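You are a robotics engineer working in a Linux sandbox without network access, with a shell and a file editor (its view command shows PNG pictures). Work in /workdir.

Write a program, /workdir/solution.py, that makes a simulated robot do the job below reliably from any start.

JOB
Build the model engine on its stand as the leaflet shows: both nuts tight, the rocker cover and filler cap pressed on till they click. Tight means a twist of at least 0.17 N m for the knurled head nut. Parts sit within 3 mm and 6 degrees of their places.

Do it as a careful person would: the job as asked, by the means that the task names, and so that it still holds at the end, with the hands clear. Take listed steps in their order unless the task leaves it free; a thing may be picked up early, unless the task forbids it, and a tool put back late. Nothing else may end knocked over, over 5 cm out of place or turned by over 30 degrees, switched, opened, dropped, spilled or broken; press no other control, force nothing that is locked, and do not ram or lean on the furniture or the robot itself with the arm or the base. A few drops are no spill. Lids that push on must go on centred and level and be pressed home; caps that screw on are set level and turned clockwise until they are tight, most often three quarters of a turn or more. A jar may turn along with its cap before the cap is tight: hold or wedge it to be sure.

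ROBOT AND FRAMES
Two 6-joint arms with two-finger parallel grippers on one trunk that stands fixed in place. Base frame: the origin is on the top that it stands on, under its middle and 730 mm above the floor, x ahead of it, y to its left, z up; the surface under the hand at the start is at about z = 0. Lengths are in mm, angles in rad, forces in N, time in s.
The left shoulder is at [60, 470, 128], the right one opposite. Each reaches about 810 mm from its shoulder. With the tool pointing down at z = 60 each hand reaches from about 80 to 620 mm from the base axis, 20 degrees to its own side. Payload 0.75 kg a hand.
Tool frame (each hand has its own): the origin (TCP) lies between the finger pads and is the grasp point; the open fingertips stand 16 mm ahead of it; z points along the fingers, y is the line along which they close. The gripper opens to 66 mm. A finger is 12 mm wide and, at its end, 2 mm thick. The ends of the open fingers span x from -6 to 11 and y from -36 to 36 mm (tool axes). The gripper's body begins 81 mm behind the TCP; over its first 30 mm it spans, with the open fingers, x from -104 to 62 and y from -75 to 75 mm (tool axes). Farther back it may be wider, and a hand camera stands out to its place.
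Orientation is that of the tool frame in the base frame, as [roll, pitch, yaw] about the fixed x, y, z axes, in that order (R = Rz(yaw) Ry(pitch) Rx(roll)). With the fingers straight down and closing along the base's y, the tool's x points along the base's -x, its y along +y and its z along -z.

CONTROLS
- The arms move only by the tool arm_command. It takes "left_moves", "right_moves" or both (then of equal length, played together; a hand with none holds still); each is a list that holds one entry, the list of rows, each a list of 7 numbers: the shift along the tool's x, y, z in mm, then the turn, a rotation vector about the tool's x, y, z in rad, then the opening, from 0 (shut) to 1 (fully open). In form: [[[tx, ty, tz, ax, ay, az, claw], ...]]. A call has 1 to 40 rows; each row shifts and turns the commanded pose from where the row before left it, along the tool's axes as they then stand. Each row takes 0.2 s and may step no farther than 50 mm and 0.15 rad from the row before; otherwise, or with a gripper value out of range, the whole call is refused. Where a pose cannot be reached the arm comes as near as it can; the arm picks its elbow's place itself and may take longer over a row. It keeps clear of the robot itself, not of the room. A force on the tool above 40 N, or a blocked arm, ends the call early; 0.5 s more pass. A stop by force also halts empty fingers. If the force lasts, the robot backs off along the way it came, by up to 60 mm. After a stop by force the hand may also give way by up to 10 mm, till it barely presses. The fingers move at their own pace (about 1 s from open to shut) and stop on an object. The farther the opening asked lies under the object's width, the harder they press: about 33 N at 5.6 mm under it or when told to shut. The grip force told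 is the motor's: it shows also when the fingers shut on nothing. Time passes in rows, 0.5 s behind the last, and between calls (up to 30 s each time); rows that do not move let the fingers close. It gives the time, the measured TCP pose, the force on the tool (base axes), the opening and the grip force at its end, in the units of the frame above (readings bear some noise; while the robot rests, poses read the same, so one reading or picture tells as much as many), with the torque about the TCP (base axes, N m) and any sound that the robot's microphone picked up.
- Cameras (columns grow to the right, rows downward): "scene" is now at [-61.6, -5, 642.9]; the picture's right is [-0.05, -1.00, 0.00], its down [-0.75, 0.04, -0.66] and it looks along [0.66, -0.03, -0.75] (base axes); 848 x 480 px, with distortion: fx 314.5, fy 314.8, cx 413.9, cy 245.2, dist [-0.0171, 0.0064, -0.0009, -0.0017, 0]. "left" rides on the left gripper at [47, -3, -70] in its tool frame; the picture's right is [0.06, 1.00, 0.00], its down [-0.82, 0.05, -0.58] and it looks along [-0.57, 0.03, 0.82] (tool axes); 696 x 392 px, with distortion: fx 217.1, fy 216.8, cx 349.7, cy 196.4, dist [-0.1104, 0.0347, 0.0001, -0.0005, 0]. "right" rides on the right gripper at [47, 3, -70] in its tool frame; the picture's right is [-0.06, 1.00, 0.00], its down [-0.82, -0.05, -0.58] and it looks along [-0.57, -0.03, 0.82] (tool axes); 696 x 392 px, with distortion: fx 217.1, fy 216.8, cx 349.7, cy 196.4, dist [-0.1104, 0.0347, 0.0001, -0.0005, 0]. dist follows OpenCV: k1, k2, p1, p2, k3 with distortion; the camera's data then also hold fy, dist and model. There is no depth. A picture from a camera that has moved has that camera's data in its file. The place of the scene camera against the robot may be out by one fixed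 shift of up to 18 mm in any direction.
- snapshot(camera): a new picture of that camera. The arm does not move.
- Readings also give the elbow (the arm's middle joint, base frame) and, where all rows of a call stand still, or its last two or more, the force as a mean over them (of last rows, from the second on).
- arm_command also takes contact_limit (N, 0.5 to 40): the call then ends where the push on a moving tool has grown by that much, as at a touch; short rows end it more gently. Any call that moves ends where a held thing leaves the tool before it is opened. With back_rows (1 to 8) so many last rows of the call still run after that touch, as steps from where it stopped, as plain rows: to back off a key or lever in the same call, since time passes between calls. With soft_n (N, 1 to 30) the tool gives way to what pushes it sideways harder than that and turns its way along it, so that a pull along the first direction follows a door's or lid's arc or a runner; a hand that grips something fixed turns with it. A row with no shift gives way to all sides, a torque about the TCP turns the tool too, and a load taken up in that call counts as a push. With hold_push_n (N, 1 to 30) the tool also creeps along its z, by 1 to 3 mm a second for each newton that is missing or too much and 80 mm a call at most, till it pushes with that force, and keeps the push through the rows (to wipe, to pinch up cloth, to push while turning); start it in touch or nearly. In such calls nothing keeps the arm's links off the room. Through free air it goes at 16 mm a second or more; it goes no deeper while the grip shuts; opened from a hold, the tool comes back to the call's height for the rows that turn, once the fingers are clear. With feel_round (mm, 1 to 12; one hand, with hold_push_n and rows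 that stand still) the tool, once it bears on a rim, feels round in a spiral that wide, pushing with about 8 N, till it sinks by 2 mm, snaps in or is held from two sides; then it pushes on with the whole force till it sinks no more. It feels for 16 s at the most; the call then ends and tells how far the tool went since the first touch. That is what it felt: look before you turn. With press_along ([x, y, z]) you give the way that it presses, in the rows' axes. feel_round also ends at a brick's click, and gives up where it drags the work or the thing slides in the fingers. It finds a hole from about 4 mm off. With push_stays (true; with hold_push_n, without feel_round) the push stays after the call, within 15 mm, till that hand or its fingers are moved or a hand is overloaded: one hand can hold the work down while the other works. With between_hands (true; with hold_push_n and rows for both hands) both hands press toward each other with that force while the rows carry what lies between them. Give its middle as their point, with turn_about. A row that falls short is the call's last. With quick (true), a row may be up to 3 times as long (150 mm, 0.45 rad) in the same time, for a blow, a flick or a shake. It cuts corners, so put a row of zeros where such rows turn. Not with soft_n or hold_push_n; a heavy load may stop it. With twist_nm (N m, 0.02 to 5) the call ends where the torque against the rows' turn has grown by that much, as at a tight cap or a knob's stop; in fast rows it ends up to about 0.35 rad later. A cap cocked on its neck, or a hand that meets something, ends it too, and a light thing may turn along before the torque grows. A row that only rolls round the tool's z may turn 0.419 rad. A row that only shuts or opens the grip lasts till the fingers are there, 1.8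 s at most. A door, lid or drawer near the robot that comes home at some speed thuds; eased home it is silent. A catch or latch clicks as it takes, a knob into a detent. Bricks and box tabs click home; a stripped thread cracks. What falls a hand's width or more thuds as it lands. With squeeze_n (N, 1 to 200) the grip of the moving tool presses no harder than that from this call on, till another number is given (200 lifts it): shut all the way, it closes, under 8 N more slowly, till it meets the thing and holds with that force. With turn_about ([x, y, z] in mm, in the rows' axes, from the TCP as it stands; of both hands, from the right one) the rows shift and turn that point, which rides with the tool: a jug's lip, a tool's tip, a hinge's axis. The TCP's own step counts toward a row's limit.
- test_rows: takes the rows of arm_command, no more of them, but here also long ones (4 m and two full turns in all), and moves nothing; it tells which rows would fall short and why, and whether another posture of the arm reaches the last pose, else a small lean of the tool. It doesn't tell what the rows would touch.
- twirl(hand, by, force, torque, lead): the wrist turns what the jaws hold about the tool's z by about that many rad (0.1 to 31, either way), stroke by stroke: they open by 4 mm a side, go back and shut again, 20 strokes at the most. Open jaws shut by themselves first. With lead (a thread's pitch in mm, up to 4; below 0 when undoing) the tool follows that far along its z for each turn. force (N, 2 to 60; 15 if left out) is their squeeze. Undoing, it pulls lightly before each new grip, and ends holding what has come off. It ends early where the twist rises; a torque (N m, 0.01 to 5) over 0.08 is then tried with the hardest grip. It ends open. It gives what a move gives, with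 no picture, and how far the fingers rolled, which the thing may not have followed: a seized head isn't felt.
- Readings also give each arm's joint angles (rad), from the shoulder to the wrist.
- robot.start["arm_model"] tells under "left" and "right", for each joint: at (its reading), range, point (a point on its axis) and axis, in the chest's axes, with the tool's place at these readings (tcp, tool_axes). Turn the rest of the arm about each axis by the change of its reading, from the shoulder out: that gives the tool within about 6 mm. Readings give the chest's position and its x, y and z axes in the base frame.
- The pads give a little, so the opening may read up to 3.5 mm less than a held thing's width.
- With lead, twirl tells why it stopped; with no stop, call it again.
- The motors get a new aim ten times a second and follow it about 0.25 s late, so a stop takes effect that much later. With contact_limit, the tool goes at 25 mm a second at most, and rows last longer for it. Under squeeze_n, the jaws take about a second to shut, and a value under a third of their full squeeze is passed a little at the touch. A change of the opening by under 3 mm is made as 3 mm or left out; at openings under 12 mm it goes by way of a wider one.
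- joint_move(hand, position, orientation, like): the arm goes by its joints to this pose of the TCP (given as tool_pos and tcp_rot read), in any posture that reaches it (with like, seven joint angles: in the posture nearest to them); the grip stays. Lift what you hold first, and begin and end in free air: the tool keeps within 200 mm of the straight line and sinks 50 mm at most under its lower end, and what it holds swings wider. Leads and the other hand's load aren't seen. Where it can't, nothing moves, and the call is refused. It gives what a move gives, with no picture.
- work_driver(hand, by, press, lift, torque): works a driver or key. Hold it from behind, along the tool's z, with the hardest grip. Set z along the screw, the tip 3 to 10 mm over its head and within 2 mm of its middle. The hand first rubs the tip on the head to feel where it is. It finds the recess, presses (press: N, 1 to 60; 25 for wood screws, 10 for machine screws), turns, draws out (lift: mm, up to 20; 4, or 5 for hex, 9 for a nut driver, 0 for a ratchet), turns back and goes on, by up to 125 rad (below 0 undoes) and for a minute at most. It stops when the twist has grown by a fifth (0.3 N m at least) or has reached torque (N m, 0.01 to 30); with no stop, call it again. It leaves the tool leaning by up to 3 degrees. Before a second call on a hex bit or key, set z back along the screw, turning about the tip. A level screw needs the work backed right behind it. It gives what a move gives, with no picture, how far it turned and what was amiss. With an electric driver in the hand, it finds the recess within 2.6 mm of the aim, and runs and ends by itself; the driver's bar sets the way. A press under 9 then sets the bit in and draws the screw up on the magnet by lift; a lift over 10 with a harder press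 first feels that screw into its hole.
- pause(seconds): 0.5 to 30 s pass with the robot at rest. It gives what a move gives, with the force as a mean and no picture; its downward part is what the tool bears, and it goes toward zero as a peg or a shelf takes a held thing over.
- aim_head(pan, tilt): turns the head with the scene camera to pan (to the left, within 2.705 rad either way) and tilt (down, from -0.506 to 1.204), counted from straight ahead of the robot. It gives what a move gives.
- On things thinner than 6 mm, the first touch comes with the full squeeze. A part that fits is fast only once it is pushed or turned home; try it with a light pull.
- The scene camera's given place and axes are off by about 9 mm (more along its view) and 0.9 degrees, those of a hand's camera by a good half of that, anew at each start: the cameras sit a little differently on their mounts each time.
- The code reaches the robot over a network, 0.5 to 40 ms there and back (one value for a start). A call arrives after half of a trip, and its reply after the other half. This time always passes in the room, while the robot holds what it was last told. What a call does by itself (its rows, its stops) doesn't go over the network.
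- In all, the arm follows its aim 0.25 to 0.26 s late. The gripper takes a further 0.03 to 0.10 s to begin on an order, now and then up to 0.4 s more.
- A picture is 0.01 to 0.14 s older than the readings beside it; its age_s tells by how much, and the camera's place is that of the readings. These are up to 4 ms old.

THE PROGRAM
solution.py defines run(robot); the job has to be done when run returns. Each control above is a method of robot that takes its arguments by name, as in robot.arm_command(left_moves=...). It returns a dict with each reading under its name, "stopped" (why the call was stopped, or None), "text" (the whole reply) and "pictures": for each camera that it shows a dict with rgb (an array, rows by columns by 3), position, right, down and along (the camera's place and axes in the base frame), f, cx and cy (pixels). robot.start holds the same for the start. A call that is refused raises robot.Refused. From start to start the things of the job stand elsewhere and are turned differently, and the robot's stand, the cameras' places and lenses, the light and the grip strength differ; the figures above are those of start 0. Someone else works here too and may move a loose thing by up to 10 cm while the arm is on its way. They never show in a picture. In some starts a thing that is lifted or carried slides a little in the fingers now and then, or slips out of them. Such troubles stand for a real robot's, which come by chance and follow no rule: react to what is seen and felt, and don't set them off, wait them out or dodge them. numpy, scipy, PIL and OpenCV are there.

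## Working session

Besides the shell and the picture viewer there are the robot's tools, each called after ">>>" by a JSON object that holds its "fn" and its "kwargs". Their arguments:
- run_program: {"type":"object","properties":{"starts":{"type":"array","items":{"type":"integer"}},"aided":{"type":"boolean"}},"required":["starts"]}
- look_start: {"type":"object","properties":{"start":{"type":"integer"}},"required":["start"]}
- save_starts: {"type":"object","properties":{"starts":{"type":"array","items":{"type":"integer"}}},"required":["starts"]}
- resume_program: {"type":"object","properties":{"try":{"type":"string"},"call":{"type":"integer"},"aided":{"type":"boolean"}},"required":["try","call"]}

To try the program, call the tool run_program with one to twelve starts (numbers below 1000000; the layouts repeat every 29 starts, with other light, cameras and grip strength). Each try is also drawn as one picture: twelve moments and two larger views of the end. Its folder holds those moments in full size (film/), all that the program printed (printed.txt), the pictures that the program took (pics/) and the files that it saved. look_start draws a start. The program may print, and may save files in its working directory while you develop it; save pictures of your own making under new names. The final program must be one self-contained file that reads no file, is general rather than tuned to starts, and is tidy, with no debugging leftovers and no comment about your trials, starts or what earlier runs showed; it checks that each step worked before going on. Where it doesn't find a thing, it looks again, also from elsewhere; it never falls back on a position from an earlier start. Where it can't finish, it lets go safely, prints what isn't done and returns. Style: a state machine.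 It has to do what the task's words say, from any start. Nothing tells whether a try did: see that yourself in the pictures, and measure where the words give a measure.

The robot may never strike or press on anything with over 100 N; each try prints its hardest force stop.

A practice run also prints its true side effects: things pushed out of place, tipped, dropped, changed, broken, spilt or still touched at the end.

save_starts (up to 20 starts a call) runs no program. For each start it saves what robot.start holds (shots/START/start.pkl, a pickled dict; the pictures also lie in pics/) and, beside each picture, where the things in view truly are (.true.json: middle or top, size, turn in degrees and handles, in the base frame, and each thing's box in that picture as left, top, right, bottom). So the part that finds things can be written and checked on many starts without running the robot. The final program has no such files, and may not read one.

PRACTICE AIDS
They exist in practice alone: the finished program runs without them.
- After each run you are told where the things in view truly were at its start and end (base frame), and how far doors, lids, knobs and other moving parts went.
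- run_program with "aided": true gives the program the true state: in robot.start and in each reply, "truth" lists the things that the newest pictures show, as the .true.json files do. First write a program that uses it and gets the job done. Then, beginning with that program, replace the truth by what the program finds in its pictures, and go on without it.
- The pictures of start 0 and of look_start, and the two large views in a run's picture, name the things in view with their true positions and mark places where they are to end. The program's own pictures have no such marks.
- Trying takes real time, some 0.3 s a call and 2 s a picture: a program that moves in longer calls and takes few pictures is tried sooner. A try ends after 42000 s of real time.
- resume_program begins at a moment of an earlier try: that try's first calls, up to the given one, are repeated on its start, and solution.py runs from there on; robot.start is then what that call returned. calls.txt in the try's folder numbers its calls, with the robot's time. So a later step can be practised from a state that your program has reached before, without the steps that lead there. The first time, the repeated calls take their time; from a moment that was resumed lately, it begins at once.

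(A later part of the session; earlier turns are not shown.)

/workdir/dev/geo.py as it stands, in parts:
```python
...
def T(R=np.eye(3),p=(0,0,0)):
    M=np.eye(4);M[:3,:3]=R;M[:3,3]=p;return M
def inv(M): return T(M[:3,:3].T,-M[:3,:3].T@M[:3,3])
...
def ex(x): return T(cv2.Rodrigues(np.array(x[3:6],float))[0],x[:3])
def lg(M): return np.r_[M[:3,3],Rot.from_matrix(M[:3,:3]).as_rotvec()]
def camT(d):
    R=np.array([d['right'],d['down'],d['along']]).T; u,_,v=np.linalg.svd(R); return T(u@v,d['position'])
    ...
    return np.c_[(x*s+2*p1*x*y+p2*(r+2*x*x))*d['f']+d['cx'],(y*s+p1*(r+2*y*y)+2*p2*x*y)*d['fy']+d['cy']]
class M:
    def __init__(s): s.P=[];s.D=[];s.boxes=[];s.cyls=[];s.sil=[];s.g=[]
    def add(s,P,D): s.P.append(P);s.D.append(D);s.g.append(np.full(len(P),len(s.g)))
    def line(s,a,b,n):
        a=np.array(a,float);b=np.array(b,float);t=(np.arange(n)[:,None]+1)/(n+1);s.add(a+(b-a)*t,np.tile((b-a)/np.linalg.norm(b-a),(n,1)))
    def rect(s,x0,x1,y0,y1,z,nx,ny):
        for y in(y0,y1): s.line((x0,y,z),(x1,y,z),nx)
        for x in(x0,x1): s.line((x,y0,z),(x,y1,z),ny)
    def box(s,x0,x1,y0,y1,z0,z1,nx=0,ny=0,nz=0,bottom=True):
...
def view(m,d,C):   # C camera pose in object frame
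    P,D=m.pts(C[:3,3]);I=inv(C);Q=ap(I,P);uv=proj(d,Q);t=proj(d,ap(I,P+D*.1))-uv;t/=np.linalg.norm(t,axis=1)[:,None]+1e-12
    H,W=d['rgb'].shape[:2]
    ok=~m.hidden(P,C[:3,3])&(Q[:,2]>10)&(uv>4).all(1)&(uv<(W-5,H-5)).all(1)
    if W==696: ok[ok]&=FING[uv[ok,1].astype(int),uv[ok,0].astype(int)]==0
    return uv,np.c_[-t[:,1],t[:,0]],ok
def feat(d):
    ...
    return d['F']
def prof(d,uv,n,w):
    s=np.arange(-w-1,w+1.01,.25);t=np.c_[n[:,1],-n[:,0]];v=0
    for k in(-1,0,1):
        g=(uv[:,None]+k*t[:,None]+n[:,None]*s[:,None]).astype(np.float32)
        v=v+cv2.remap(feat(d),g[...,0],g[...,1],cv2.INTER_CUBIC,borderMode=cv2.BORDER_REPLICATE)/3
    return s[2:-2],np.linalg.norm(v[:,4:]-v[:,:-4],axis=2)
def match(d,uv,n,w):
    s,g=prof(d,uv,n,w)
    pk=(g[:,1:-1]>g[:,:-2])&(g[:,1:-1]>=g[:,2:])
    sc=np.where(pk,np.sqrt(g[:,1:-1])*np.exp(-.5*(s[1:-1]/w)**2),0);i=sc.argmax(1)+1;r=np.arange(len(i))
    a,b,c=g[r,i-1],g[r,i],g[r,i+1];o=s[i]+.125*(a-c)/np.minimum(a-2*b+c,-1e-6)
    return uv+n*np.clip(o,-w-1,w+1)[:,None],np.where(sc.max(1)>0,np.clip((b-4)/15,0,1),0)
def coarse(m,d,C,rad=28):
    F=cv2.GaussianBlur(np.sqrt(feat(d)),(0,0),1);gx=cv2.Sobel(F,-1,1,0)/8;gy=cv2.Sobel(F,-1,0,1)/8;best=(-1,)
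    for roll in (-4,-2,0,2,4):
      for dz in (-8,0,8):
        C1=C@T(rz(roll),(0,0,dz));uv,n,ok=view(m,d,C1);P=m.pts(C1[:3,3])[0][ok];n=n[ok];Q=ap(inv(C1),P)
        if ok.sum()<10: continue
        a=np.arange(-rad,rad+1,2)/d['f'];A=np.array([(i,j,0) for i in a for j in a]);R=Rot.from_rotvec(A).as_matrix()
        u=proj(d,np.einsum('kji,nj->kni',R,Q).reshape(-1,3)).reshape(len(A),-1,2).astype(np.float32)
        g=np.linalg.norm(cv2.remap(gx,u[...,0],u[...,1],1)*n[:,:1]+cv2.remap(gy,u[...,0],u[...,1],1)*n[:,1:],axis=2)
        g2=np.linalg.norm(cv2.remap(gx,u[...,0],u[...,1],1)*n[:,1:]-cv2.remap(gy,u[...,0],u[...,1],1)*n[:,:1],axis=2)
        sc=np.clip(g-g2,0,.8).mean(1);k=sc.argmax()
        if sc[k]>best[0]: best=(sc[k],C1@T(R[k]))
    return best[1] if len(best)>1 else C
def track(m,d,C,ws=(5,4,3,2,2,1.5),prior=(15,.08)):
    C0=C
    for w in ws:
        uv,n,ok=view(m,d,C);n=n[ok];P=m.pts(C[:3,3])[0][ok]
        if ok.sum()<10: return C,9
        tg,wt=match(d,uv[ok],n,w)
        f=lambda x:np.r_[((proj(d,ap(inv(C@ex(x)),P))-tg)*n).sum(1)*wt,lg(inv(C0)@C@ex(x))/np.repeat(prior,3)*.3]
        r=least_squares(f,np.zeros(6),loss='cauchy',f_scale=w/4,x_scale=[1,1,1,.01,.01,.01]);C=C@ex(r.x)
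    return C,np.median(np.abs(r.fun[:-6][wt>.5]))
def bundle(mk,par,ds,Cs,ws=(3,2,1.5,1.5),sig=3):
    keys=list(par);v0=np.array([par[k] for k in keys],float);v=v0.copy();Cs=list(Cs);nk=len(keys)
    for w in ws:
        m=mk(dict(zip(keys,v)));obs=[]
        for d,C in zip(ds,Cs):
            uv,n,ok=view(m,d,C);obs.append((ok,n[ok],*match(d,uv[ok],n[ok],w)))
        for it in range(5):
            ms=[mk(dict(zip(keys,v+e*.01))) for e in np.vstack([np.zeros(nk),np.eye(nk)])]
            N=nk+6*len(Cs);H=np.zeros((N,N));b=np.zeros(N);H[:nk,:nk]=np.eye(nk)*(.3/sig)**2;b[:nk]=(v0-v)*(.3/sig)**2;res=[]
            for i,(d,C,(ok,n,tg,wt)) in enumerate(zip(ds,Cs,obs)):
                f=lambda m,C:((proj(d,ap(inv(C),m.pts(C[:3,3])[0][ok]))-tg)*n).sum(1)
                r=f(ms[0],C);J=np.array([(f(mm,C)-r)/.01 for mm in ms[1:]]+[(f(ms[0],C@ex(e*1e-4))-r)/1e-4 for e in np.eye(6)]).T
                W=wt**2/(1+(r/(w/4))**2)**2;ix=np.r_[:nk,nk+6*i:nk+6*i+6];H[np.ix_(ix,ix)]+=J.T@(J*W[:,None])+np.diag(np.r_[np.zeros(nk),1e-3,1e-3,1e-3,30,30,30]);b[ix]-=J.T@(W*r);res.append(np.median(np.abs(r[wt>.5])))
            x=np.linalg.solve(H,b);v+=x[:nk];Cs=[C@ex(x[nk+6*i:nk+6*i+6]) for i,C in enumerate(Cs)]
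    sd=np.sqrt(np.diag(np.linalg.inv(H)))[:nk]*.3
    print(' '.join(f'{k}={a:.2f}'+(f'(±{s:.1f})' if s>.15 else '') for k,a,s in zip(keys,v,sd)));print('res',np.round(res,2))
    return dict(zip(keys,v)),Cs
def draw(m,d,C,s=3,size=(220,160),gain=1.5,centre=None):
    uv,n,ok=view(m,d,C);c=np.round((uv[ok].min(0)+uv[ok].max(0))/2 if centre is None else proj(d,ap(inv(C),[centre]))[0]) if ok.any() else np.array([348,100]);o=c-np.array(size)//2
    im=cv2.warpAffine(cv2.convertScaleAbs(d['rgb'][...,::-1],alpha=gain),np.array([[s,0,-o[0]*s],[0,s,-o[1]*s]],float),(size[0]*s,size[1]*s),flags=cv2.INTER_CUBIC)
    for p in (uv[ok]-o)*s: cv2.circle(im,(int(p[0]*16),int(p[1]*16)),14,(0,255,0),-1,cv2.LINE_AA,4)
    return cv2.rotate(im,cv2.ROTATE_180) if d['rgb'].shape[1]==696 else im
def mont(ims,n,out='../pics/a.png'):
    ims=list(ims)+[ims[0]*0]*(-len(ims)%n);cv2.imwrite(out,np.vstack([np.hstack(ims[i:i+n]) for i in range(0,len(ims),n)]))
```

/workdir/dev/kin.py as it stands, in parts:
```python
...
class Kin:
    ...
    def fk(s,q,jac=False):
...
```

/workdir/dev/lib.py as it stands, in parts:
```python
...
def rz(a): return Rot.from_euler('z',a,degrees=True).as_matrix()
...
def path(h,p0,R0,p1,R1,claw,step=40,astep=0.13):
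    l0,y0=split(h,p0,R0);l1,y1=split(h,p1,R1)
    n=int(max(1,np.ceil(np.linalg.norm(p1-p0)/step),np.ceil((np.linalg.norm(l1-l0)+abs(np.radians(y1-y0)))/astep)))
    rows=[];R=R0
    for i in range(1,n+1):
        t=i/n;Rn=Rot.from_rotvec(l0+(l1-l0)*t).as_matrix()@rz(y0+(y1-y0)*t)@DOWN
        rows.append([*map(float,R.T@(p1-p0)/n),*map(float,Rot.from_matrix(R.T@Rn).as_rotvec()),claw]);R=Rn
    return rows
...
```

View /workdir/pics/a.png

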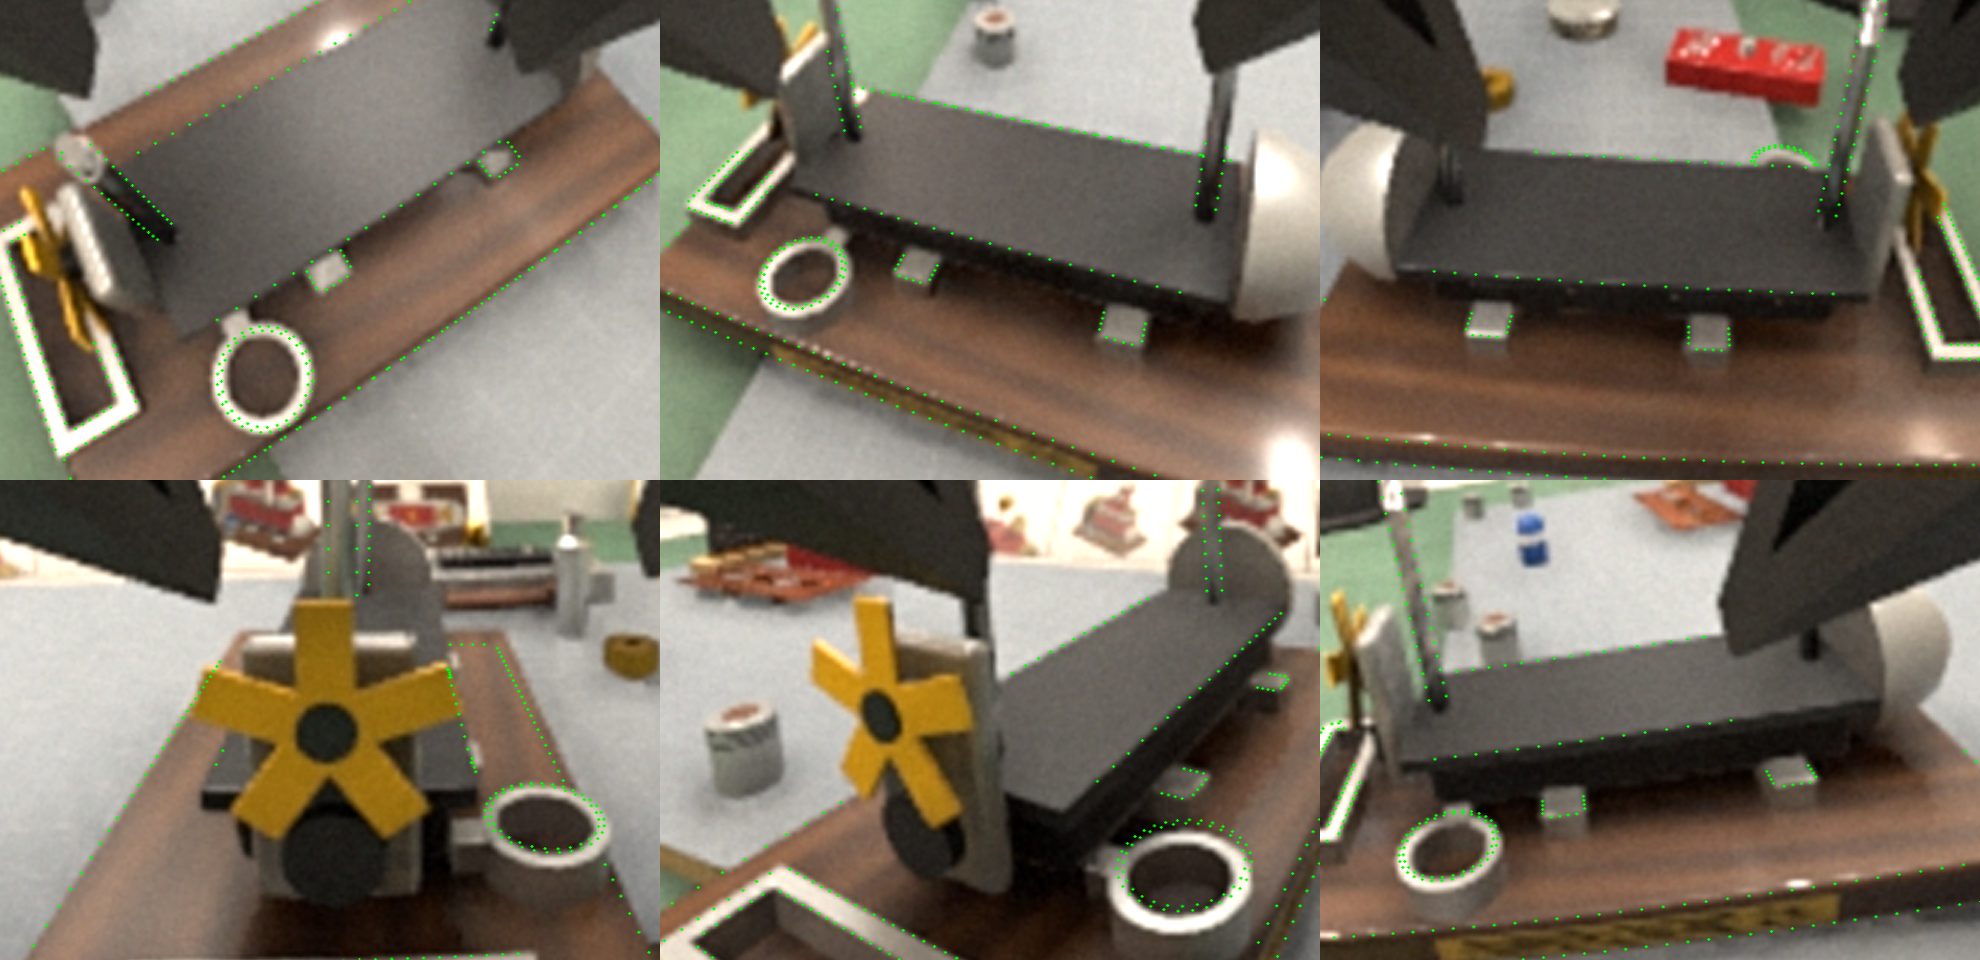

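```bash
mkdir -p /workdir/src; cd /workdir/src; cat > a_geometry.py <<'E'
import cv2
import numpy as np
from scipy.spatial.transform import Rotation

# ----------------------------------------------------------------------------
# Poses: 4 x 4 matrices, in mm
# ----------------------------------------------------------------------------

DEG = np.pi / 180
X, Y, Z = np.eye(3)
NIL = np.zeros(3)
DOWN = np.diag([-1.0, 1.0, -1.0])


def rot(vector):
    return cv2.Rodrigues(np.array(vector, float))[0]


def rotvec(matrix):
    return Rotation.from_matrix(matrix).as_rotvec()


def pose(place=NIL, axes=np.eye(3)):
    m = np.eye(4)
    m[:3, :3], m[:3, 3] = axes, place
    return m


def inverse(m):
    return pose(-m[:3, :3].T @ m[:3, 3], m[:3, :3].T)


def apply(m, points):
    return np.asarray(points, float) @ m[:3, :3].T + m[:3, 3]


def nudge(twist):
    """The pose for a shift and a rotation vector."""
    return pose(twist[:3], rot(twist[3:]))


def twist_of(m):
    return np.r_[m[:3, 3], rotvec(m[:3, :3])]


def adjoint(m):
    """Carries a small twist from the inner frame of a pose to its outer frame."""
    a = np.zeros((6, 6))
    a[:3, :3] = a[3:, 3:] = m[:3, :3]
    a[:3, 3:] = np.cross(m[:3, 3], m[:3, :3].T).T
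    return a


def length(v):
    return np.linalg.norm(v, axis=-1)


def unit(v):
    return v / (length(v)[..., None] + 1e-12)


def wrap(angle):
    return (angle + np.pi) % (2 * np.pi) - np.pi


def bearing(v):
    return np.arctan2(v[1], v[0])


def swing(a, b):
    """The shortest rotation vector that takes direction a to direction b."""
    axis = np.cross(a, b)
    return unit(axis) * np.arctan2(length(axis), np.dot(a, b))
E
cat > b_shape.py <<'E'
from a_geometry import *
# ----------------------------------------------------------------------------
# Shapes: the edges by which a part is found in a picture, and its bulk
# ----------------------------------------------------------------------------

LIGHT, DARK, RED, YELLOW, BLUE, ANY = range(6)
INKS = np.array([[.33, .33, .33], [-.33, -.33, -.33], [1, -1, 0], [.5, .5, -1], [-1, 0, 1], [.33, .33, .33]])


class Shape:
    """Edge points run anticlockwise round a face, which has more of their ink than what lies outside.

    A point counts where its face is turned to the camera and its back face is not.
    An edge with a radius is the outline of a rod or a rounded corner about that line.
    """

    def __init__(self):
        self.rows = np.zeros((0, 15))
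        self.boxes, self.drums = [], []

    def points(self, places, tangents, ink, face=NIL, back=NIL, radius=0.0):
        rows = np.zeros((len(places), 15))
        rows[:, 0:3], rows[:, 3:6], rows[:, 6:9], rows[:, 9:12] = places, tangents, face, back
        rows[:, 12:] = radius, ink, len(self.rows)
        self.rows = np.vstack([self.rows, rows])

    def line(self, a, b, count, ink, **how):
        a, b = np.array(a, float), np.array(b, float)
        self.points(a + np.outer(np.linspace(0, 1, count + 2)[1:-1], b - a), unit(b - a), ink, **how)

    def circle(self, x, y, z, r, count, ink, which='top', radius=0.0):
        """A level circle: a whole 'top' rim, only its 'far' outline, or the near outline of a 'foot'."""
        a = np.arange(count) * 2 * np.pi / count
        out = np.c_[np.cos(a), np.sin(a), 0 * a]
        sign = -1 if which == 'foot' else 1
        self.points((x, y, z - sign * radius) + out * (r - radius), sign * np.cross(Z, out), ink, radius=radius,
                    face=out if which == 'foot' else Z, back={'top': NIL, 'far': out, 'foot': -Z}[which])

    def rod(self, x, y, z0, z1, r, count, ink):
        self.line((x, y, z0), (x, y, z1), count, ink, radius=r)
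        self.line((x, y, z1), (x, y, z0), count, ink, radius=r)

    def rectangle(self, x0, x1, y0, y1, z, counts, ink, which='top', radius=0.0):
        """A level rectangle, of the same three kinds as a circle."""
        z += radius if which == 'foot' else -radius
        x0, x1, y0, y1 = x0 + radius, x1 - radius, y0 + radius, y1 - radius
        corners = [(x0, y0, z), (x1, y0, z), (x1, y1, z), (x0, y1, z)]
        for i, out in enumerate((-Y, X, Y, -X)):
            a, b = corners[i], corners[(i + 1) % 4]
            if which == 'foot':
                self.line(b, a, counts[i % 2], ink, face=out, radius=radius)
            else:
                self.line(a, b, counts[i % 2], ink, face=Z, back=out if which == 'far' else NIL, radius=radius)

    def uprights(self, x0, x1, y0, y1, z0, z1, count, ink, radius=0.0):
        """The upright edges of a box, where they are its outline."""
        x0, x1, y0, y1 = x0 + radius, x1 - radius, y0 + radius, y1 - radius
        sides = (-X, -Y, X, Y, -X)
        for i, (x, y) in enumerate([(x0, y0), (x1, y0), (x1, y1), (x0, y1)]):
            self.line((x, y, z0), (x, y, z1), count, ink, face=sides[i], back=sides[i + 1], radius=radius)
            self.line((x, y, z1), (x, y, z0), count, ink, face=sides[i + 1], back=sides[i], radius=radius)

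    def box(self, x0, x1, y0, y1, z0, z1):
        self.boxes.append(np.array([[x0, y0, z0], [x1, y1, z1]], float))

    def drum(self, x, y, r, z0, z1):
        self.drums.append((x, y, r, z0, z1))

    def edges(self, eye):
        """The edge points as seen from the eye, and which of them are turned to it."""
        places, tangents, radius = self.rows[:, 0:3], self.rows[:, 3:6], self.rows[:, 12:13]
        view = eye - places
        across = view - tangents * (view * tangents).sum(1)[:, None]
        sine = np.minimum(radius / length(across)[:, None], 1)
        out = unit(np.cross(tangents, across)) * np.sqrt(1 - sine ** 2) + unit(across) * sine
        face, back = ((unit(view) * self.rows[:, i:i + 3]).sum(1) for i in (6, 9))
        shown = ((face > 0.05) | ~self.rows[:, 6:9].any(1)) & (back <= 0) & (length(across) > 0.2 * length(view))
        return places + radius * out, shown

    def hides(self, points, eye, grow):
        """Which points lie behind or in this shape's bulk, grown by a margin."""
        ray = eye - points
        ray[np.abs(ray) < 1e-9] = 1e-9
        hidden = np.zeros(len(points), bool)
        for low, high in self.boxes:
            t0, t1 = (low - grow - points) / ray, (high + grow - points) / ray
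            hidden |= np.maximum(np.minimum(t0, t1).max(1), 0) < np.minimum(np.maximum(t0, t1).min(1), 1)
        for x, y, r, z0, z1 in self.drums:
            off = points[:, :2] - (x, y)
            a, b = (ray[:, :2] ** 2).sum(1), (off * ray[:, :2]).sum(1)
            root = np.sqrt(np.maximum(b * b - a * ((off * off).sum(1) - (r + grow) ** 2), 0))
            t0, t1 = (z0 - grow - points[:, 2]) / ray[:, 2], (z1 + grow - points[:, 2]) / ray[:, 2]
            enter = np.maximum(np.maximum((-b - root) / a, np.minimum(t0, t1)), 0)
            hidden |= enter < np.minimum(np.minimum((root - b) / a, np.maximum(t0, t1)), 1)
        return hidden
E
cd ../dev; python3 - <<'E'
s=open('geo.py').read()
a=s.index('class M:');b=s.index('FING=')
s=s[:a]+'''import sys;sys.path.insert(0,'/workdir/src')
from b_shape import Shape,LIGHT,DARK,RED,YELLOW,BLUE,ANY,INKS,X,Y,Z
class M(Shape):
    def pts(s,eye): return s.edges(eye)[0],s.rows[:,3:6]
    def hidden(s,P,eye):
        return ~s.edges(eye)[1]|s.hides(P+(eye-P)/np.linalg.norm(eye-P,axis=1)[:,None]*1.0,eye,-.7)
'''+s[b:]
s=s.replace("return uv,np.c_[-t[:,1],t[:,0]],ok","return uv,np.c_[-t[:,1],t[:,0]],ok")
s=s.replace("def prof(d,uv,n,w):","def prof(d,uv,n,w,ink):").replace("return s[2:-2],np.linalg.norm(v[:,4:]-v[:,:-4],axis=2)","g=v[:,:-4]-v[:,4:];ink=ink.astype(int)\n    return s[2:-2],np.maximum(np.where(ink[:,None]==ANY,np.linalg.norm(g,axis=2),1.7*(g*INKS[ink][:,None]).sum(2)),0)")
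s=s.replace("def match(d,uv,n,w):\n    s,g=prof(d,uv,n,w)","def match(d,uv,n,w,ink):\n    s,g=prof(d,uv,n,w,ink)")
s=s.replace("match(d,uv[ok],n,w)","match(d,uv[ok],n,w,m.rows[ok,13])").replace("match(d,uv[ok],n[ok],w)","match(d,uv[ok],n[ok],w,m.rows[ok,13])")
s=s.replace("g=np.linalg.norm(cv2.remap(gx,u[...,0],u[...,1],1)*n[:,:1]+cv2.remap(gy,u[...,0],u[...,1],1)*n[:,1:],axis=2)","g=-(cv2.remap(gx,u[...,0],u[...,1],1)*n[:,:1]+cv2.remap(gy,u[...,0],u[...,1],1)*n[:,1:]);ink=m.rows[ok,13].astype(int);g=np.where(ink==ANY,np.linalg.norm(g,axis=2),1.7*(g*INKS[ink]).sum(2))")
open('geo.py','w').write(s)
E
cat > g_stand.py <<'E'
from geo import *
from types import SimpleNamespace as NS
par=dict(bx0=-112,bx1=96,by0=-57.5,by1=57.5,bz=12,sx0=-109.7,sx1=-85.5,sy=33.3,sz=22,sw=4.7,rx=-51.4,ry=-43.2,rz=26,ro=14.5,ri=11,dz=40,dy=26,ur=2.8,uz=119,f0=-22,f1=41,fw=5.5,fy=32,fz=21,ut=2.5,cx=-72,cy=16,cz=78)
def mk(p):
    p=NS(**p);m=M()
    m.box(p.bx0,p.bx1,p.by0,p.by1,0,p.bz)
    m.rectangle(p.bx0,p.bx1,p.by0,p.by1,p.bz,(40,22),RED,'far',1.5);m.rectangle(p.bx0,p.bx1,p.by0,p.by1,0,(40,22),DARK,'foot',1.5)
    m.box(p.sx0,p.sx1,-p.sy,p.sy,p.bz,p.sz);m.rectangle(p.sx0,p.sx1,-p.sy,p.sy,p.sz,(8,24),LIGHT);m.rectangle(p.sx0+p.sw,p.sx1-p.sw,-p.sy+p.sw,p.sy-p.sw,p.sz,(6,22),DARK)
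    m.drum(p.rx,p.ry,p.ro,p.bz,p.rz);m.circle(p.rx,p.ry,p.rz,p.ro,32,LIGHT);m.circle(p.rx,p.ry,p.rz,p.ri,28,DARK)
    m.box(-66,66,-p.dy,p.dy,p.dz-4,p.dz);m.box(-58,58,-21,21,12,p.dz)
    for y in(-p.dy,p.dy): m.line((-60,y,p.dz),(60,y,p.dz),20,ANY)
    for x in(-57,57): m.drum(x,0,p.ur,p.dz,p.uz);m.rod(x,0,p.dz,112,p.ur,20,ANY);m.circle(x,0,p.uz,p.ut,12,ANY,'far')
    for x in(p.f0,p.f1):
        for s in(-1,1): m.rectangle(x-p.fw,x+p.fw,*sorted((s*p.fy,s*18)),p.fz,(4,5),LIGHT)
    m.box(66,90,-28,28,14,68);m.box(p.cx,-66,-p.cy,p.cy,20,p.cz);m.box(-81,-78,-23,23,38,82)
    return m
if __name__=='__main__':
    L=pickle.load(open('../runs/006_start2/log.pkl','rb'))[1:]
    ds=[e['pic'] for e in L];Cs=pickle.load(open('stand.pkl','rb'))[1]
    m=mk(par);Cs=[track(m,d,C,ws=(6,5,4,3,2,2))[0] for d,C in zip(ds,Cs)]
    par,Cs=bundle(mk,par,ds,Cs,ws=(3,2,2,1.5,1.5,1.2),sig=1)
    pickle.dump((par,Cs),open('stand.pkl','wb'));m=mk(par)
    mont([draw(m,ds[i],Cs[i],3,(220,160)) for i in (3,15,17)],3)
E
python3 g_stand.py
cat > calib.py <<'E'
from geo import *
from kin import Kin
L=pickle.load(open('../runs/006_start2/log.pkl','rb'))[1:]
par,Cs=pickle.load(open('stand.pkl','rb'));k=Kin(pickle.load(open('../shots/2/start.pkl','rb')),'right')
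S=T(rz(-6),(261,-163,8))@T(p=(8,0,0))
Q=[np.array(e['r']['right_joint angles']) for e in L];Ts=[T(*pose(e['r'],'right')[::-1]) for e in L]
print('fk err',np.round([np.linalg.norm(k.fk(q)[0]-t[:3,3]) for q,t in zip(Q,Ts)],1))
Xc=inv(Ts[0])@camT(L[0]['pic'])
def f(x,sag):
    r=[]
    for q,t,C in zip(Q,Ts,Cs):
        p,R,J,P=k.fk(q,True);dq=np.insert(x[:6],2,0)
        com=p-R[:,2]*110
        tau=np.array([np.cross(com-P[i],[0,0,-1])@J[3:,i] for i in range(7)])/300
        dq=dq+sag*tau*np.r_[0,x[18],0,x[19],x[20],x[21],0]
        p2,R2=k.fk(q+dq);E=t@inv(T(R,p))@T(R2,p2)
        e=lg(inv(E)@S@ex(x[6:12])@C@inv(Xc@ex(x[12:18])));r.append(np.r_[R@e[:3],np.degrees(R@e[3:])])
    return np.array(r)
for sag in (0,1):
    o=least_squares(lambda x:np.r_[(f(x,sag)/[.3,.3,.3,.15,.15,.15]).ravel(),x/np.r_[[.04]*6,1,1,2,.02,.02,.01,4,4,4,.01,.01,.01,[.03]*4]],np.zeros(22),loss='soft_l1',x_scale='jac')
    x=o.x;print(np.round(np.degrees(x[:6]),2),np.round(x[6:12],3),np.round(x[12:18],3),np.round(np.degrees(x[18:]),2));r=f(x,sag);print(r.std(0).round(2))
print(r.round(2))
E
python3 calib.py
```

```text
bx0=-113.45 bx1=97.16(±0.2) by0=-58.63 by1=58.59 bz=12.17(±0.4) sx0=-110.59 sx1=-86.24 sy=33.42 sz=22.67(±0.4) sw=4.72 rx=-52.84 ry=-42.65 rz=23.09(±0.4) ro=13.85 ri=10.10 dz=40.73(±0.4) dy=26.16 ur=2.79 uz=119.39(±0.4) f0=-22.30 f1=40.59 fw=5.78 fy=32.14 fz=21.96(±0.4) ut=2.52 cx=-72.00(±1.0) cy=16.00(±1.0) cz=78.00(±1.0)
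res [0.19 0.16 0.16 0.14 0.15 0.21 0.18 0.25 0.29 0.15 0.15 0.23 0.12 0.16
 0.19 0.18 0.17 0.15 0.14 0.16 0.13 0.14]
fk err [0.5 0.2 0.4 0.3 0.6 0.4 0.2 0.6 0.6 0.5 0.6 0.2 0.4 0.4 0.4 0.3 0.4 0.4
 0.4 0.6 0.6 0.8]
[-1.31 -0.44 -0.61  3.2   1.77 -2.05] [ 2.410e-01  1.159e+00  4.817e+00  2.000e-03 -2.400e-02 -4.000e-03] [ 2.220e-01 -4.630e-01 -7.544e+00 -3.000e-03  0.000e+00 -3.000e-03] [0. 0. 0. 0.]
[0.53 0.5  1.16 0.22 0.31 0.08]
[-1.31 -0.41 -0.61  3.17  1.72 -2.02] [ 6.100e-02  4.910e-01  3.218e+00 -1.000e-03 -2.200e-02 -5.000e-03] [ 2.340e-01 -6.930e-01 -7.248e+00 -3.000e-03  0.000e+00 -3.000e-03] [ 0.07  0.09  1.05 -0.11]
[0.52 0.49 1.22 0.2  0.29 0.09]
[[ 0.41 -0.56 -0.35  0.17  0.42  0.02]
 [-0.2   0.11 -0.02 -0.18 -0.01  0.05]
 [-0.21  0.24 -0.2  -0.15 -0.22  0.07]
 [ 0.18 -0.87 -0.65  0.24 -0.04 -0.04]
 [ 0.58 -0.04 -0.38 -0.    0.1  -0.08]
 [ 0.01  0.34  0.05 -0.02  0.07 -0.08]
 [-0.5  -0.16  0.1   0.18  0.03  0.16]
 [ 1.26  1.25  0.34 -0.33 -0.07  0.16]
 [ 0.25 -0.35  1.77 -0.21 -0.45 -0.21]
 [ 0.09  0.25  0.22 -0.32 -0.03 -0.02]
 [ 0.16  0.21 -0.55  0.16  0.15  0.13]
 [-1.17 -0.33 -0.07 -0.11 -0.48 -0.  ]
 [-0.33  0.01 -0.14  0.06 -0.04  0.06]
 [ 0.1  -1.23 -0.04  0.52  0.14 -0.08]
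 [-0.06  0.31  1.44 -0.12  0.18 -0.01]
 [-0.11  0.26 -0.24  0.   -0.19 -0.  ]
 [ 1.   -0.63  5.14 -0.24  1.05  0.08]
 [ 0.4  -0.13  0.11  0.21 -0.    0.06]
 [-0.67  0.24  0.61  0.04 -0.12  0.02]
 [-0.51  0.27 -0.92  0.17  0.    0.05]
 [-0.04 -0.15  0.62 -0.13  0.04 -0.07]
 [-0.19 -0.04 -0.29  0.09  0.01 -0.08]]
```

View /workdir/pics/a.png

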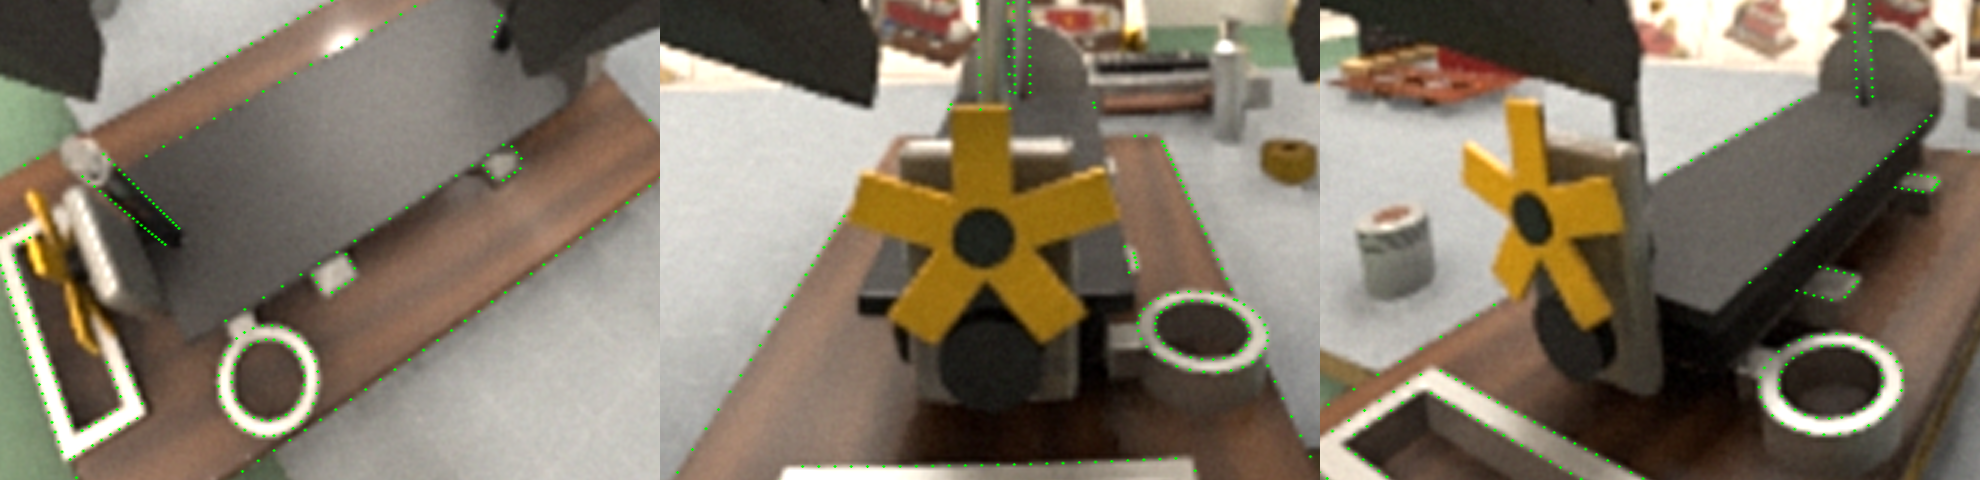

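```bash
cd /workdir/dev; cat > g_parts.py <<'E'
from geo import *
from types import SimpleNamespace as NS
def gasket(p):
    p=NS(**p);m=M();m.rectangle(-65,65,-p.w,p.w,p.h,(40,20),RED,'far');m.rectangle(-65,65,-p.w,p.w,0,(40,20),RED,'foot')
    for x in(-1.5,-.5,.5,1.5): m.circle(x*p.pitch,0,p.h,p.rb,24,ANY)
    for x in(-1,1): m.circle(x*p.sx,0,p.h,p.rs,16,ANY)
    return m
def block(p):
    p=NS(**p);m=M();m.box(-65,65,-p.w,p.w,0,p.h);m.rectangle(-65,65,-p.w,p.w,p.h,(40,20),RED);m.rectangle(-65,65,-p.w,p.w,0,(40,20),RED,'foot');m.uprights(-65,65,-p.w,p.w,0,p.h,14,RED)
    for x in(-1.5,-.5,.5,1.5): m.circle(x*p.pitch,0,p.h,p.rb,24,DARK)
    for x in(-1,1): m.circle(x*p.sx,0,p.h,p.rs,16,DARK)
    return m
def head(p):
    p=NS(**p);m=M();m.box(-65,65,-p.w,p.w,0,p.h);m.rectangle(-65,65,-p.w,p.w,p.h,(40,20),LIGHT);m.uprights(-65,65,-p.w,p.w,0,p.h,6,ANY);m.rectangle(-65,65,-p.w,p.w,0,(30,14),ANY,'foot')
    for x in(-1,1): m.circle(x*p.sx,0,p.h,p.rs,16,DARK)
    a=(-p.rx,p.rx,-p.ry,p.ry);m.box(*a,p.h,p.h+p.rh);m.rectangle(*a,p.h+p.rh,(24,10),DARK,'far');m.rectangle(*a,p.h,(24,10),DARK,'foot');m.uprights(*a,p.h,p.h+p.rh,3,DARK)
    m.circle(p.cx,p.cy,p.h+p.cz,p.cr,20,ANY);m.rod(p.cx,p.cy,p.h+p.cz1,p.h+p.cz,p.cr,5,YELLOW);m.rod(p.cx,p.cy,p.h-6,p.h+p.cz1,p.cr1,10,YELLOW);m.circle(p.cx,p.cy,p.h+p.cz1,p.cr1,20,YELLOW);m.drum(p.cx,p.cy,p.cr,10,p.h+p.cz);m.drum(p.cx,p.cy,p.cr1,10,p.h+p.cz1)
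    m.circle(p.ex,p.ey,p.h+p.ez,p.er,20,RED);m.rod(p.ex,p.ey,p.h+p.ez1,p.h+p.ez,p.er,5,ANY);m.rod(p.ex,p.ey,2,p.h+p.ez1,p.er1,5,RED);m.circle(p.ex,p.ey,p.h+p.ez1,p.er1,24,RED);m.drum(p.ex,p.ey,p.er,2,p.h+p.ez);m.drum(p.ex,p.ey,p.er1,2,p.h+p.ez1);m.box(-31,31,-45,-26,2,9)
    return m
def cover(p):
    p=NS(**p);m=M();a=(-39,39,-p.w,p.w);m.box(*a,0,p.h);m.rectangle(*a,p.h,(30,14),RED,'far',1.5);m.rectangle(*a,0,(30,14),RED,'foot',1.5);m.uprights(*a,1,p.h-1,6,RED,1.5)
    m.circle(0,0,p.h+p.ph,p.pr,16,ANY,'far');m.circle(0,0,p.h,p.pr,16,ANY,'foot');m.rod(0,0,p.h,p.h+p.ph,p.pr,3,ANY)
    return m
def radiator(p):
    p=NS(**p);m=M();a=(-p.w,p.w,-28,28);m.box(*a,p.t,p.h);m.rectangle(*a,p.h,(6,24),YELLOW,'far',1.5);m.rectangle(*a,p.t,(6,24),YELLOW,'foot',1.5);m.uprights(*a,p.t+1,p.h-1,4,YELLOW,1.5)
    a=(-p.cw,p.cw,-p.cl,p.cl);m.box(*a,0,p.t);m.uprights(*a,12,p.t,20,DARK);m.rectangle(*a,p.b,(6,24),ANY,'foot');m.circle(0,0,90,p.r,16,ANY)
    return m
jobs=[('006_start21','gasket',gasket,dict(w=26,h=1.6,pitch=25,rb=10.5,sx=56,rs=3.5),(392,165,18),-90),
('006_start21','block',block,dict(w=26,h=42,pitch=25,rb=10.5,sx=56,rs=3.5),(479,110,9),-89),
('006_start5','head',head,dict(w=26,h=18,sx=56,rs=3.5,rx=34,ry=12,rh=6,cx=0,cy=42,cz=20,cr=4.5,cz1=12,cr1=8,ex=30,ey=-42,ez=4,er=4,ez1=-6,er1=8),(461,-252,9),-90),
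('006_start5','cover',cover,dict(w=17,h=17,ph=7,pr=4),(269,-221,9),137),
('006_start21','radiator',radiator,dict(w=7,h=86,t=75,cw=6,cl=27,b=12,r=4),(452,283,9),-90)]
if __name__=='__main__':
  ims=[]
  for run,tag,mk,par,c,yaw in jobs:
    L=[e for e in pickle.load(open(f'../runs/{run}/log.pkl','rb')) if e['tag']==tag];ds=[e['pic'] for e in L];S=T(rz(yaw),c);m=mk(par)
    Cs=[track(m,d,coarse(m,d,inv(S)@camT(d),36),ws=(8,6,5,4,3,2,2))[0] for d in ds]
    print(tag);par,Cs=bundle(mk,par,ds,Cs,ws=(5,4,3,2,2,1.5),sig=2);m=mk(par)
    ims+=[draw(m,ds[i],Cs[i],2,(240,170)) for i in ((1,4,5,3) if tag=='head' else (1,5))]
  mont(ims,4)
E
python3 g_parts.py
```

```text
gasket
w=26.04 h=1.60(±1.7) pitch=24.99 rb=10.23 sx=56.02 rs=3.45
res [0.14 0.14 0.13 0.16 0.21 0.18 0.18]
block
w=25.94 h=41.93(±1.7) pitch=25.01 rb=10.32 sx=56.13 rs=3.53
res [0.18 0.18 0.19 0.19 0.16 0.26 0.2 ]
head
w=25.90 h=18.89(±0.6) sx=56.01 rs=3.52 rx=33.31 ry=11.50 rh=7.01 cx=0.20 cy=44.07 cz=18.20 cr=5.30 cz1=7.52 cr1=9.36 ex=29.02 ey=-40.48 ez=2.66(±1.0) er=5.80 ez1=-6.24(±0.7) er1=6.34
res [0.21 0.19 0.16 0.21 0.23 0.3  0.24]
cover
w=16.77 h=16.98(±1.7) ph=5.84 pr=4.22
res [0.17 0.17 0.13 0.14 0.15 0.14 0.16]
radiator
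w=6.46 h=86.46 t=75.02(±2.0) cw=6.58 cl=26.65 b=5.63(±0.6) r=4.07
res [0.18 0.26 0.19 0.16 0.15 0.13 0.16]
```

View /workdir/pics/a.png

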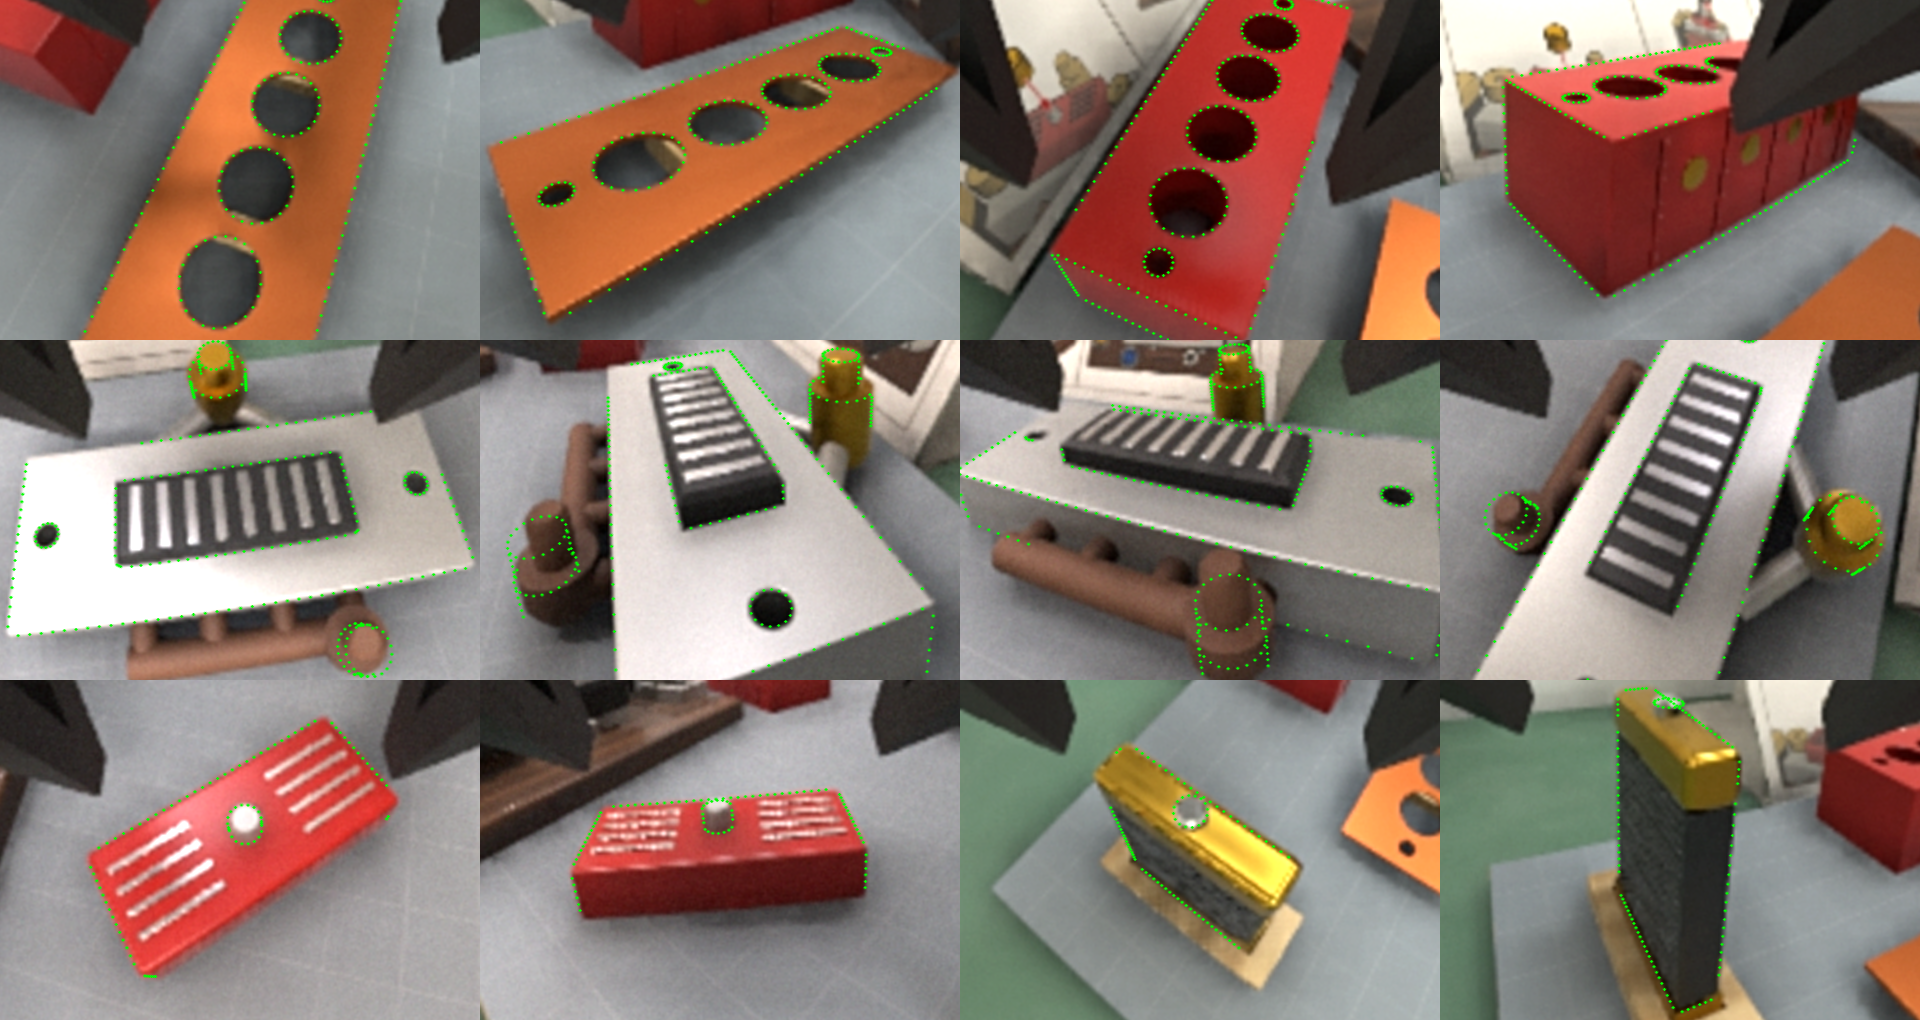

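```bash
cd /workdir/dev; sed -i 's/self.line(b, a, counts\[i % 2\], ink, face=out/self.line(a, b, counts[i % 2], ink, face=out/; s/sign \* np.cross(Z, out)/np.cross(Z, out)/' ../src/b_shape.py
sed -i 's/ex=30,ey=-42,ez=4,er=4,ez1=-6,er1=8/ex=29,ey=-39,ez=7,er=4,ez1=-4,er1=8/; s/cx=0,cy=42,cz=20,cr=4.5,cz1=12,cr1=8/cx=0,cy=44,cz=18,cr=5,cz1=9,cr1=9/; s/w=26,h=18,sx/w=26,h=20,sx/; s/w=17,h=17,ph=7/w=17,h=18,ph=6/' g_parts.py; python3 g_parts.py; sed -i 's/for x in(-57,57)/for x in(-56,56)/; s/rx=-51.4,ry=-43.2,rz=26,ro=14.5,ri=11/rx=-52,ry=-42,rz=22,ro=13.5,ri=10.3/' g_stand.py; cp ../pics/a.png ../pics/b.png; python3 g_stand.py; python3 calib.py | sed -n 3,6p
```

```text
gasket
w=26.00 h=1.02 pitch=25.01 rb=10.22 sx=56.03 rs=3.46
res [0.15 0.15 0.15 0.16 0.23 0.2  0.17]
block
w=25.85 h=41.61 pitch=25.02 rb=10.31 sx=56.11 rs=3.50
res [0.19 0.19 0.2  0.19 0.16 0.23 0.19]
head
w=25.95 h=19.67(±0.4) sx=56.05 rs=3.58 rx=33.37 ry=11.38 rh=6.99 cx=0.01 cy=44.11 cz=18.16 cr=5.27 cz1=7.62 cr1=9.43 ex=28.18 ey=-38.63 ez=7.12(±0.2) er=3.95 ez1=-4.36(±0.4) er1=7.72
res [0.2  0.19 0.17 0.18 0.22 0.3  0.31]
cover
w=16.92 h=16.88 ph=5.47 pr=4.31
res [0.14 0.16 0.19 0.13 0.17 0.15 0.19]
radiator
w=6.45 h=86.52 t=73.48 cw=6.54 cl=26.59 b=6.63(±0.6) r=4.11
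res [0.17 0.26 0.21 0.23 0.18 0.21 0.25]
bx0=-111.58 bx1=95.68 by0=-57.54 by1=57.54 bz=12.24(±0.2) sx0=-108.76 sx1=-84.82 sy=32.86 sz=22.47 sw=4.64 rx=-51.95 ry=-41.90 rz=22.83 ro=13.62 ri=9.93 dz=40.27 dy=25.74 ur=2.73 uz=117.42(±0.2) f0=-21.92 f1=39.98 fw=5.69 fy=31.57 fz=21.74 ut=2.57 cx=-72.00(±1.0) cy=16.00(±1.0) cz=78.00(±1.0)
res [0.19 0.16 0.16 0.14 0.15 0.19 0.2  0.23 0.26 0.14 0.15 0.24 0.15 0.17
 0.18 0.19 0.15 0.17 0.15 0.16 0.13 0.16]
[-1.31 -0.31 -0.63  3.17  1.79 -2.15] [ 1.090e-01  5.420e-01  5.098e+00 -1.000e-03 -2.400e-02 -4.000e-03] [ 1.180e-01 -1.150e+00 -4.579e+00 -3.000e-03 -0.000e+00 -2.000e-03] [0. 0. 0. 0.]
[0.44 0.58 0.2  0.23 0.17 0.07]
[-1.31 -0.09 -0.8   3.14  1.69 -2.15] [-0.031  0.196  2.663 -0.004 -0.023 -0.003] [ 1.410e-01 -1.601e+00 -3.979e+00 -3.000e-03  0.000e+00 -2.000e-03] [-0.    0.23  1.19 -0.25]
[0.42 0.56 0.22 0.22 0.17 0.07]
```

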